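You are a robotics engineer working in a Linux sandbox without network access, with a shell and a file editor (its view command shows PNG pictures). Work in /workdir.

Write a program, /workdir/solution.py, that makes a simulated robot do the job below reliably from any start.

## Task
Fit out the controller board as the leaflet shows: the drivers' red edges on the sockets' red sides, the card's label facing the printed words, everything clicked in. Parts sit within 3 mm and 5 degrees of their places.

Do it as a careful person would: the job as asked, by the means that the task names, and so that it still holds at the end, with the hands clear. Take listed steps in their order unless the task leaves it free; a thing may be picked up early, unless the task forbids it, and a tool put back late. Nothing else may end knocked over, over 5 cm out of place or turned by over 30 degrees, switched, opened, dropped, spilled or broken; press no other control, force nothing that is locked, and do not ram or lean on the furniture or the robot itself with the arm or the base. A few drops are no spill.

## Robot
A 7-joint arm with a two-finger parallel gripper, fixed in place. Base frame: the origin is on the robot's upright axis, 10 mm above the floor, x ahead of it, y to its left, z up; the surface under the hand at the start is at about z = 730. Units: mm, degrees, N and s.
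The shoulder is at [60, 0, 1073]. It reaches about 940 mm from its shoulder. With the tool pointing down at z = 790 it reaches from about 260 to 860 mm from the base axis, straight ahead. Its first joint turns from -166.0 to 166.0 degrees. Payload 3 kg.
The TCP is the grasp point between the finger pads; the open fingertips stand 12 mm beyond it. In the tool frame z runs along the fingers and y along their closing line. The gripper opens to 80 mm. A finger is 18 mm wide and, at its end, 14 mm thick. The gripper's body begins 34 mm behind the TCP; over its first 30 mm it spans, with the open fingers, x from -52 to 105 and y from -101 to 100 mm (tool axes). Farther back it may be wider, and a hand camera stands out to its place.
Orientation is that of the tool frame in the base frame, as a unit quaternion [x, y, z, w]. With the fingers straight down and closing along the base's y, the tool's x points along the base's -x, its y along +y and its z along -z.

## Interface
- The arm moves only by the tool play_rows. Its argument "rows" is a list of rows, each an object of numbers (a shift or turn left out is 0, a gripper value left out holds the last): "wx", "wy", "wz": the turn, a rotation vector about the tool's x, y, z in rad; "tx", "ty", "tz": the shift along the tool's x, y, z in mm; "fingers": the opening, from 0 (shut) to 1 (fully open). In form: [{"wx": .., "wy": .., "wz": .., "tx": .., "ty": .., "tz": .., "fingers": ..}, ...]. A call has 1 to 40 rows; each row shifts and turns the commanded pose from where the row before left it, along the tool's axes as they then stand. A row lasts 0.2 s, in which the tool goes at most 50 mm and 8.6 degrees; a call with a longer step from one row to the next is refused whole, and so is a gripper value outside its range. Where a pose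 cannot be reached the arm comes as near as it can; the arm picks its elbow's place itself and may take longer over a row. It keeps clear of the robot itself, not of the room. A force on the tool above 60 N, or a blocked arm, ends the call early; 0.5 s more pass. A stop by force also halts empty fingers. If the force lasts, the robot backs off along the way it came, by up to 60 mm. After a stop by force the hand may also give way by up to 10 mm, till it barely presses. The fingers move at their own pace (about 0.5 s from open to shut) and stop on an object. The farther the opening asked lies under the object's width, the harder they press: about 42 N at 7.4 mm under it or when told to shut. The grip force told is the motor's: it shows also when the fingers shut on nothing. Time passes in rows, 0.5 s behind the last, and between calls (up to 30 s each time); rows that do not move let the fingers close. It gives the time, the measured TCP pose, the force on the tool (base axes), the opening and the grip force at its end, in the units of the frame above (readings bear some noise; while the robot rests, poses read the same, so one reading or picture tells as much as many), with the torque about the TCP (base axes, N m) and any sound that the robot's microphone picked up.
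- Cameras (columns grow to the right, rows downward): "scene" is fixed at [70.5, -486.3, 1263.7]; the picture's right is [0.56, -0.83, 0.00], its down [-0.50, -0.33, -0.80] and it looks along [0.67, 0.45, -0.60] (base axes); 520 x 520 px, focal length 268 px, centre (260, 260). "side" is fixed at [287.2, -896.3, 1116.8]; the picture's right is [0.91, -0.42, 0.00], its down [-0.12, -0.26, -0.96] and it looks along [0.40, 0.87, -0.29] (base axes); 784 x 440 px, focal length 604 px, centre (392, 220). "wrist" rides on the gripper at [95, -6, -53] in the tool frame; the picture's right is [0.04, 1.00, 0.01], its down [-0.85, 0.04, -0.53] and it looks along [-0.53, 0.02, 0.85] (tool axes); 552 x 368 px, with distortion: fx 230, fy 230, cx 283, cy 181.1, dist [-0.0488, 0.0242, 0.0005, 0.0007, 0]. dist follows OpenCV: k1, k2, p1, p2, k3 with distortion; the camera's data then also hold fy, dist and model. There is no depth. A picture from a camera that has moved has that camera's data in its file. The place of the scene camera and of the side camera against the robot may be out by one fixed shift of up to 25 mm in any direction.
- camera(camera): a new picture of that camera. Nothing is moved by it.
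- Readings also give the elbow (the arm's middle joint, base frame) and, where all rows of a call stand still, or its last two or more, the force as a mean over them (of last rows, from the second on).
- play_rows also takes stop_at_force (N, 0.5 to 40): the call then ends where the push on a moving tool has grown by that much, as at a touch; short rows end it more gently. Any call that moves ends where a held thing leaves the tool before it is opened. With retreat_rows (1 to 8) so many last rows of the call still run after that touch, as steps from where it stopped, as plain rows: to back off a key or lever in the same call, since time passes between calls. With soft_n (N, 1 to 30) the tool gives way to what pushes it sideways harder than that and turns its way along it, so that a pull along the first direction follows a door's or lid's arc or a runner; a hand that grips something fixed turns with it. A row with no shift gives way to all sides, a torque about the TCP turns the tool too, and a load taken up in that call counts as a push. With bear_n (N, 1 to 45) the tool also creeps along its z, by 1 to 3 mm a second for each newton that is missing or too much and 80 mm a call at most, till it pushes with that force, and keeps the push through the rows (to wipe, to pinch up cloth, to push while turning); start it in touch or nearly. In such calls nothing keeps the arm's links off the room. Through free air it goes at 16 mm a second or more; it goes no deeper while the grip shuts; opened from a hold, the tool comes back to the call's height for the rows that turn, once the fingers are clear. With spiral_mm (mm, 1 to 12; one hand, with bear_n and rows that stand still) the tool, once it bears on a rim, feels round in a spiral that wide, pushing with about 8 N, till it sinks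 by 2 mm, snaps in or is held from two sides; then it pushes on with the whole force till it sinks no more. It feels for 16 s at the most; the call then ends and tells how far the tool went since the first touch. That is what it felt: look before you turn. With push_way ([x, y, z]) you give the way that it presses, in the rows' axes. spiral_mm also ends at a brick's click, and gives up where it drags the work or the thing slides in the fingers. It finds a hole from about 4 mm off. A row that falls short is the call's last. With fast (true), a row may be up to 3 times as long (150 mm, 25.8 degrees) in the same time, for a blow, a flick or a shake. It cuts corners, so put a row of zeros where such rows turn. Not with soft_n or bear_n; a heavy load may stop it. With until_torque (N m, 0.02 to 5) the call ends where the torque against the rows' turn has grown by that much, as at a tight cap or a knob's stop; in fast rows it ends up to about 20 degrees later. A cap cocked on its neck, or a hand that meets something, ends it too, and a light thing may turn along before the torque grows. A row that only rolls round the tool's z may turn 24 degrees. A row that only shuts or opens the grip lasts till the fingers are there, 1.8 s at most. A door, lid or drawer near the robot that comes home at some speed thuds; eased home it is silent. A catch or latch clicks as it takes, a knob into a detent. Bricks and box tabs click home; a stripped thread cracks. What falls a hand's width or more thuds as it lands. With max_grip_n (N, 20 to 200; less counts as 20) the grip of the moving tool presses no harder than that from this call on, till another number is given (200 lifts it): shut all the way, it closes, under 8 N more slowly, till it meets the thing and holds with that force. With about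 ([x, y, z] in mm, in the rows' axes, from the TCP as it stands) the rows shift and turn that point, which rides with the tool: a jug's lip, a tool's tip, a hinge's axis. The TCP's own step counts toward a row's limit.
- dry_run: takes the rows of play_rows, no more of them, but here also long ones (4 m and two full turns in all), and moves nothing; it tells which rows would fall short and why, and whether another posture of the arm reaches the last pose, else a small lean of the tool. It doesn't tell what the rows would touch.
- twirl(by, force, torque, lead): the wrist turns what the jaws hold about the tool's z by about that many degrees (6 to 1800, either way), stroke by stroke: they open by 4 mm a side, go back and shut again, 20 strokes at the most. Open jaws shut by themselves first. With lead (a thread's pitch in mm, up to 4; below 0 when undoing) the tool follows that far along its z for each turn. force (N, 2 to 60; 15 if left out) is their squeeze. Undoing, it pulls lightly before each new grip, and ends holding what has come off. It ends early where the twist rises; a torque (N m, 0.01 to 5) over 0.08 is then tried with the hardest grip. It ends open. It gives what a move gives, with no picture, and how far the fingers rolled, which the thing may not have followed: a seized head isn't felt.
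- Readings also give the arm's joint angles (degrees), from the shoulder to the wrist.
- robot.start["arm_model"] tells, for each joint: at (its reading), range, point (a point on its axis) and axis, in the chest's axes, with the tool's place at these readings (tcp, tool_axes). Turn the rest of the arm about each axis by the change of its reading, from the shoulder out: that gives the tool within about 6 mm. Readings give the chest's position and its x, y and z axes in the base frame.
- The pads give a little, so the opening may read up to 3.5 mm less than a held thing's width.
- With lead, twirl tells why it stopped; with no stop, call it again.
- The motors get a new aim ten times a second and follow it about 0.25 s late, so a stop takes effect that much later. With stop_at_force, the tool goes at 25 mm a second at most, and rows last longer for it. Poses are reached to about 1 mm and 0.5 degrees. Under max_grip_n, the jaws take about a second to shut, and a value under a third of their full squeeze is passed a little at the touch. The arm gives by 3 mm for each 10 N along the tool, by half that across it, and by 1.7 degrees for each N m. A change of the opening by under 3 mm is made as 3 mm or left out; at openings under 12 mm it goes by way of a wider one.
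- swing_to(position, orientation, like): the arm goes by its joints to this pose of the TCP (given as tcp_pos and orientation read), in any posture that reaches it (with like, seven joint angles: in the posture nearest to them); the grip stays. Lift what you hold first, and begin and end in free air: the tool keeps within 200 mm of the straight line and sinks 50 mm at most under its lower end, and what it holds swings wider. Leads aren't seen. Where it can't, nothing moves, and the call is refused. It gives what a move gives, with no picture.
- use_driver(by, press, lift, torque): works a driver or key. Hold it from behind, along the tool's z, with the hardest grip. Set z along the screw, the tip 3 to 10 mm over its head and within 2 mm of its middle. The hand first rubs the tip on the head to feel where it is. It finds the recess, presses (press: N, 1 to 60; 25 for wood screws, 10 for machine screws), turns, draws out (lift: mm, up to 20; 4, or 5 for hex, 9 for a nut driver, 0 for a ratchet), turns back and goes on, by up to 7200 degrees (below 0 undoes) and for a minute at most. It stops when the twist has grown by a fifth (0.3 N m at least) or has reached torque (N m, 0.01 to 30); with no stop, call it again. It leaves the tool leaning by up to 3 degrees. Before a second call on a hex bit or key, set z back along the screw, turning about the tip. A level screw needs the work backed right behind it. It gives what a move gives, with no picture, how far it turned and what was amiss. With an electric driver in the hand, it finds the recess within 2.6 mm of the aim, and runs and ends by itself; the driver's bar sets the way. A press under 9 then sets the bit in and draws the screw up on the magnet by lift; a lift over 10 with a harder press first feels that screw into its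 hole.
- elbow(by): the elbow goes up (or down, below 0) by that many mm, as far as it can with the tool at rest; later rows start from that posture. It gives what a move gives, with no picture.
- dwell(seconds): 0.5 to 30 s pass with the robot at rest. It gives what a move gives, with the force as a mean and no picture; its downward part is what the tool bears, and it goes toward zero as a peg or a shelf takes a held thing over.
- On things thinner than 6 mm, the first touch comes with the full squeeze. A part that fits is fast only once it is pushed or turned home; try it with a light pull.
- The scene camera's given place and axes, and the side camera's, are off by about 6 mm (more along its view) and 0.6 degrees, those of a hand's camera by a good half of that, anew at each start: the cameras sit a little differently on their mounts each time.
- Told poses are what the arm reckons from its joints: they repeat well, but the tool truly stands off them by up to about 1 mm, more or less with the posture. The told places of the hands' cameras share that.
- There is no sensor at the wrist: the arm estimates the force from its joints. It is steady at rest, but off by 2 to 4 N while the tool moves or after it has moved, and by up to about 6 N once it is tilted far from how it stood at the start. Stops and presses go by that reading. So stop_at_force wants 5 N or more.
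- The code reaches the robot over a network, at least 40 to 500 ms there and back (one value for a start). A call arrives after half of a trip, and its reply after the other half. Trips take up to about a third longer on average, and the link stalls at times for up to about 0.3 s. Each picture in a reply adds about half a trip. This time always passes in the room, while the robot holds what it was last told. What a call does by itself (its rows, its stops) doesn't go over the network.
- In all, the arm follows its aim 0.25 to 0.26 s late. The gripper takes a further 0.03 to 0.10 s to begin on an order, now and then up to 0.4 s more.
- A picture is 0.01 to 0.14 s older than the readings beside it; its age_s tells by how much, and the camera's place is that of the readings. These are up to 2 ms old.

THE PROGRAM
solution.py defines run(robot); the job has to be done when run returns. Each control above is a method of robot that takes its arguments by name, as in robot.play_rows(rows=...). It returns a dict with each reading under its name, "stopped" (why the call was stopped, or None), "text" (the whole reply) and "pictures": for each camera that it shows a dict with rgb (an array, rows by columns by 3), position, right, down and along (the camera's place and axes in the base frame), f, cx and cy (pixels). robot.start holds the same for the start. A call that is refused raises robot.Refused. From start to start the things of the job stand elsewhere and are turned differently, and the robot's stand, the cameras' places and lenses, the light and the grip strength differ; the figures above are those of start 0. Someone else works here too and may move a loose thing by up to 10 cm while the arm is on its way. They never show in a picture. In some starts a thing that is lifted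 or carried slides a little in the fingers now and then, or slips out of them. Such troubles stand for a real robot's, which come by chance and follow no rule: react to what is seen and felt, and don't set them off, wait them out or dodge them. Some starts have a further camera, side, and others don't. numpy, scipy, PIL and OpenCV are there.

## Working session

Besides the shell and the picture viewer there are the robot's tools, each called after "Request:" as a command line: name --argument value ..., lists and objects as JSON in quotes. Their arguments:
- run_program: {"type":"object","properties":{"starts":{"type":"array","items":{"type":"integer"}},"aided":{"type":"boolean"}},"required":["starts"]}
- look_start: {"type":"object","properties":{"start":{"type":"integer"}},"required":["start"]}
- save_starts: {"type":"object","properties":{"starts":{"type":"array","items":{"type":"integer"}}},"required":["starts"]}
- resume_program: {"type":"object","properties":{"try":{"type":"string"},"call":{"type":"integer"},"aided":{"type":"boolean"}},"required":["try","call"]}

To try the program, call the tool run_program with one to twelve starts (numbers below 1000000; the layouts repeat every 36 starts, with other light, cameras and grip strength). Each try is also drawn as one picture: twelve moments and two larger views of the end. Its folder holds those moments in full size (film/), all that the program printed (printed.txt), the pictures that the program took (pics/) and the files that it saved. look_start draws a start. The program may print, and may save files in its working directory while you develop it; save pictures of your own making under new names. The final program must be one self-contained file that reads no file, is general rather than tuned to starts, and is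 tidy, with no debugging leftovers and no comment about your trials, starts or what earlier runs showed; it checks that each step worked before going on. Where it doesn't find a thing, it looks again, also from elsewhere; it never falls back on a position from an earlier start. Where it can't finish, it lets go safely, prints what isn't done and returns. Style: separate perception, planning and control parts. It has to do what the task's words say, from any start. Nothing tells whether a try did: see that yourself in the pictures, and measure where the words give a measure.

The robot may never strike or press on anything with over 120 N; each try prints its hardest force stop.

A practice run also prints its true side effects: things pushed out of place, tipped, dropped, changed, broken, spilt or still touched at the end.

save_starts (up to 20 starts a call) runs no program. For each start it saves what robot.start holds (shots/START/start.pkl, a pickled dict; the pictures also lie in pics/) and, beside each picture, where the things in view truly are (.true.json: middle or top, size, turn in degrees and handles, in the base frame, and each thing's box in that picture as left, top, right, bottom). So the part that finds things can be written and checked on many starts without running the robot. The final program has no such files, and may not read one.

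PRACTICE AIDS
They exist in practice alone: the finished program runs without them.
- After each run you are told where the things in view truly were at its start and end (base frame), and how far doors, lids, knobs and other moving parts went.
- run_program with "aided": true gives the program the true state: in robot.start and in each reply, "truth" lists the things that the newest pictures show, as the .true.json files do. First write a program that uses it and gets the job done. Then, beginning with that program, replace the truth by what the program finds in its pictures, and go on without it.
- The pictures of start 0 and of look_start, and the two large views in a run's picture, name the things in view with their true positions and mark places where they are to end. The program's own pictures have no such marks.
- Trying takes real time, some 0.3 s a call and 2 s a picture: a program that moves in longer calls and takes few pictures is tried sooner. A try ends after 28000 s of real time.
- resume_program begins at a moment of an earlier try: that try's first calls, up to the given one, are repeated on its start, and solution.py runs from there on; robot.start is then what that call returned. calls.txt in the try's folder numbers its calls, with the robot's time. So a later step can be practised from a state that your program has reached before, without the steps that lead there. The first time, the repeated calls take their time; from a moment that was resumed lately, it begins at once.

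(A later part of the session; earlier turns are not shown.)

View /tmp/leaflets0.png

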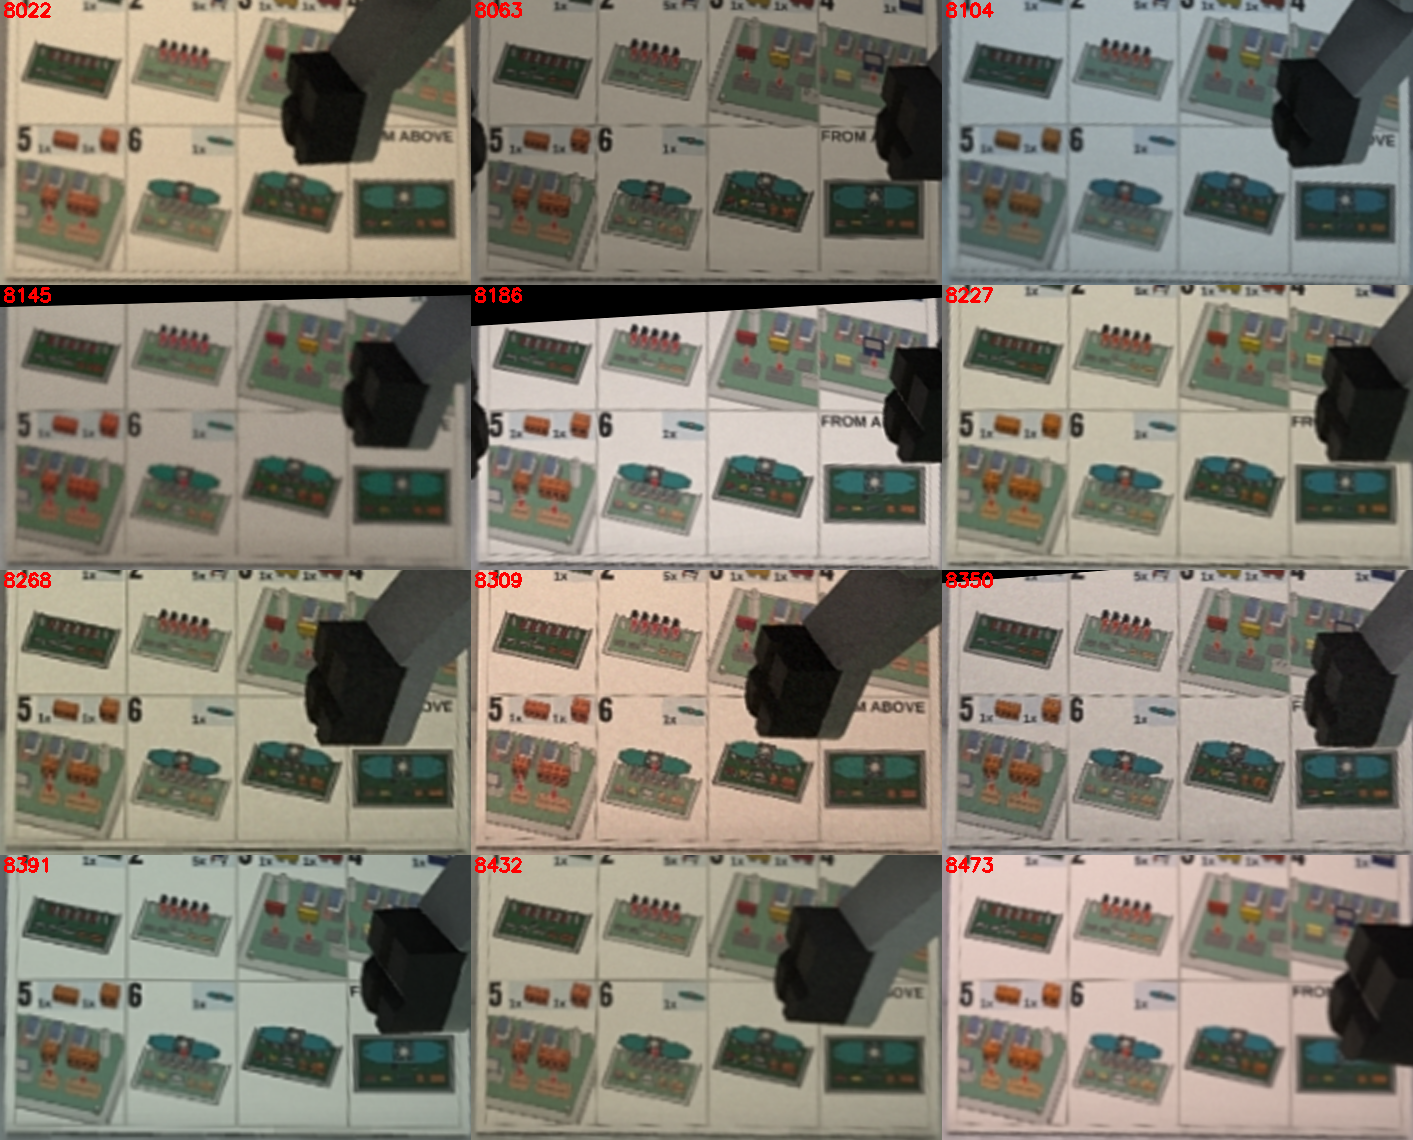

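View /tmp/leaflets1.png

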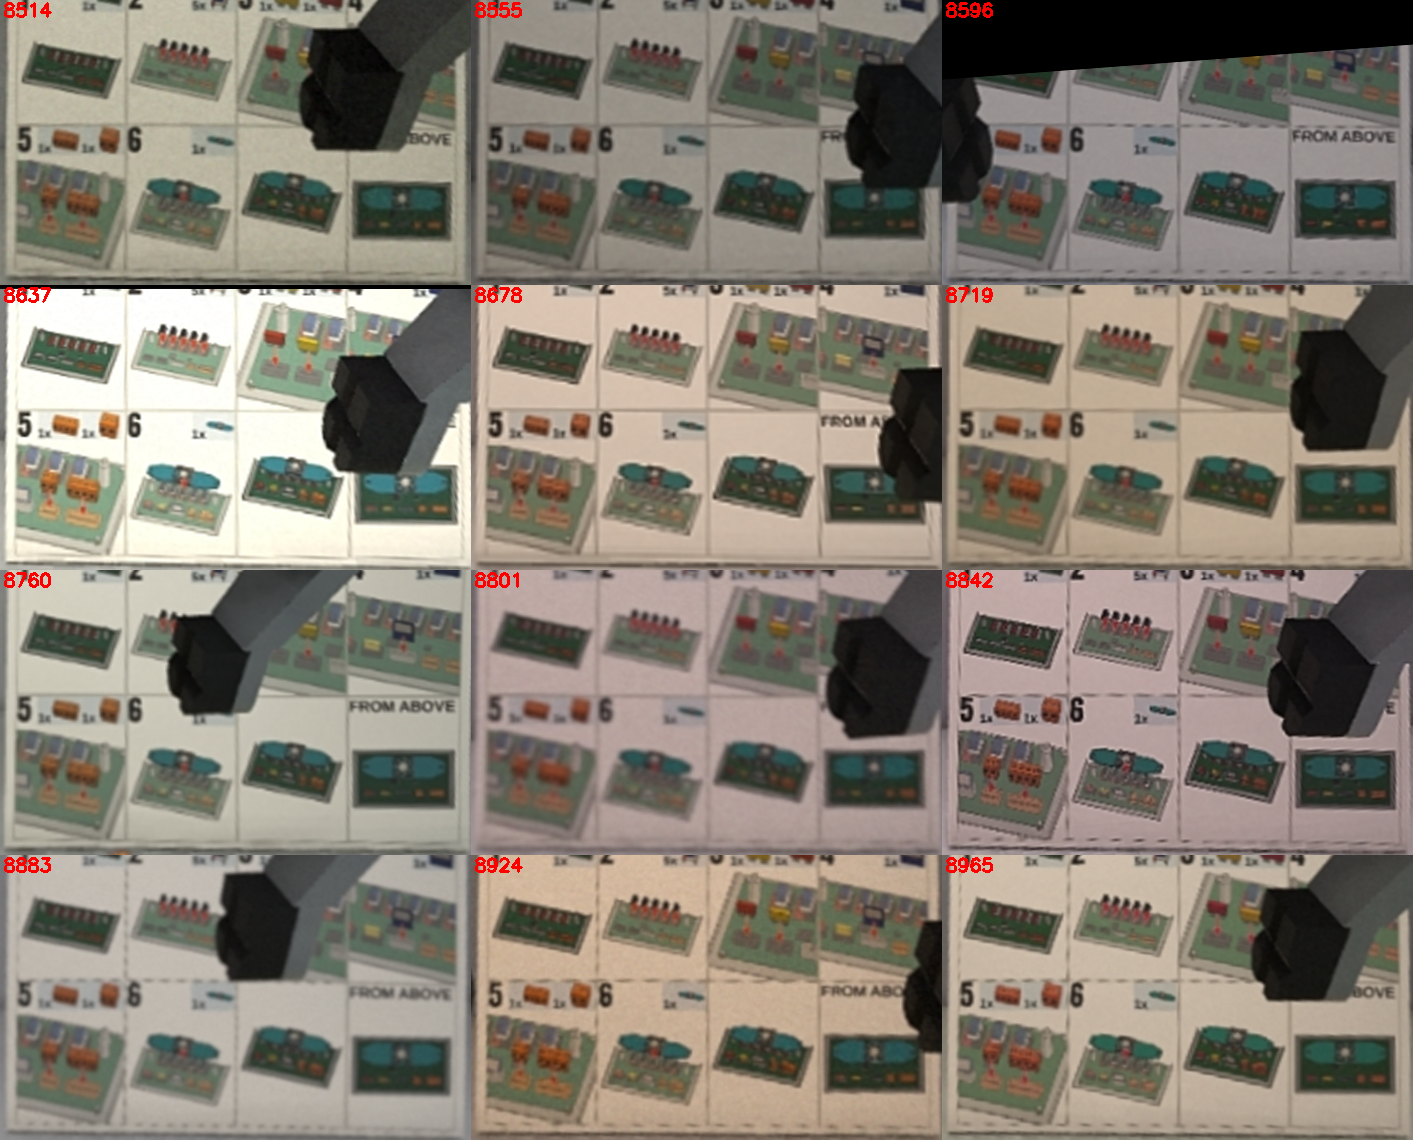

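View /tmp/leaflets2.png

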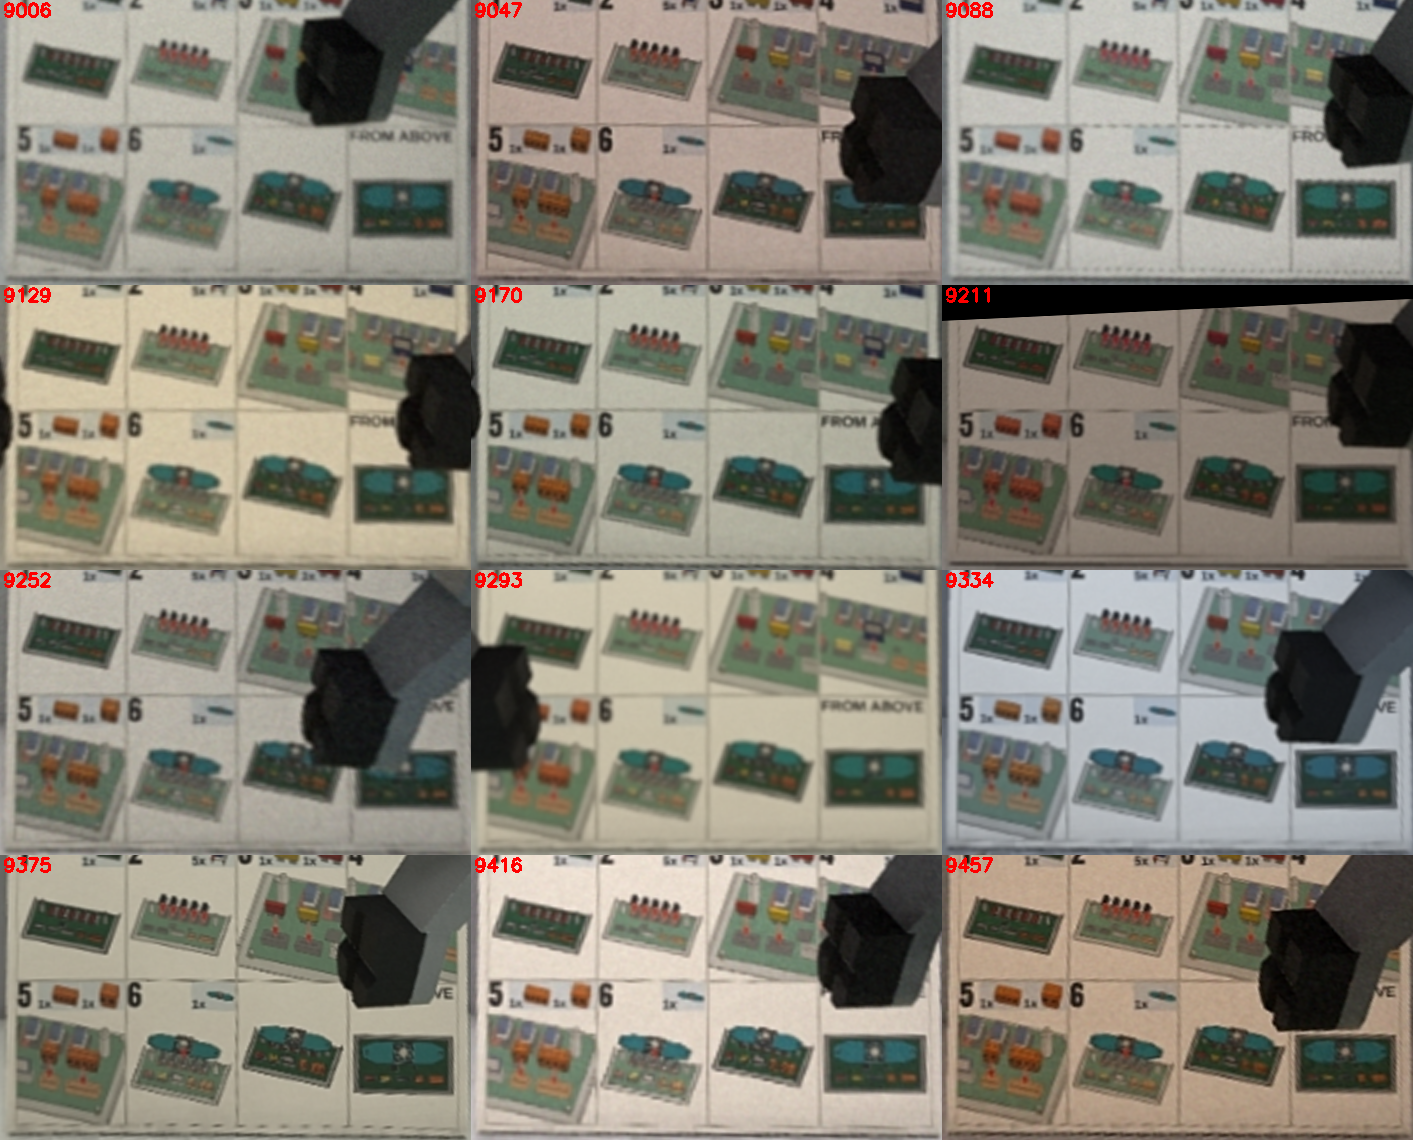

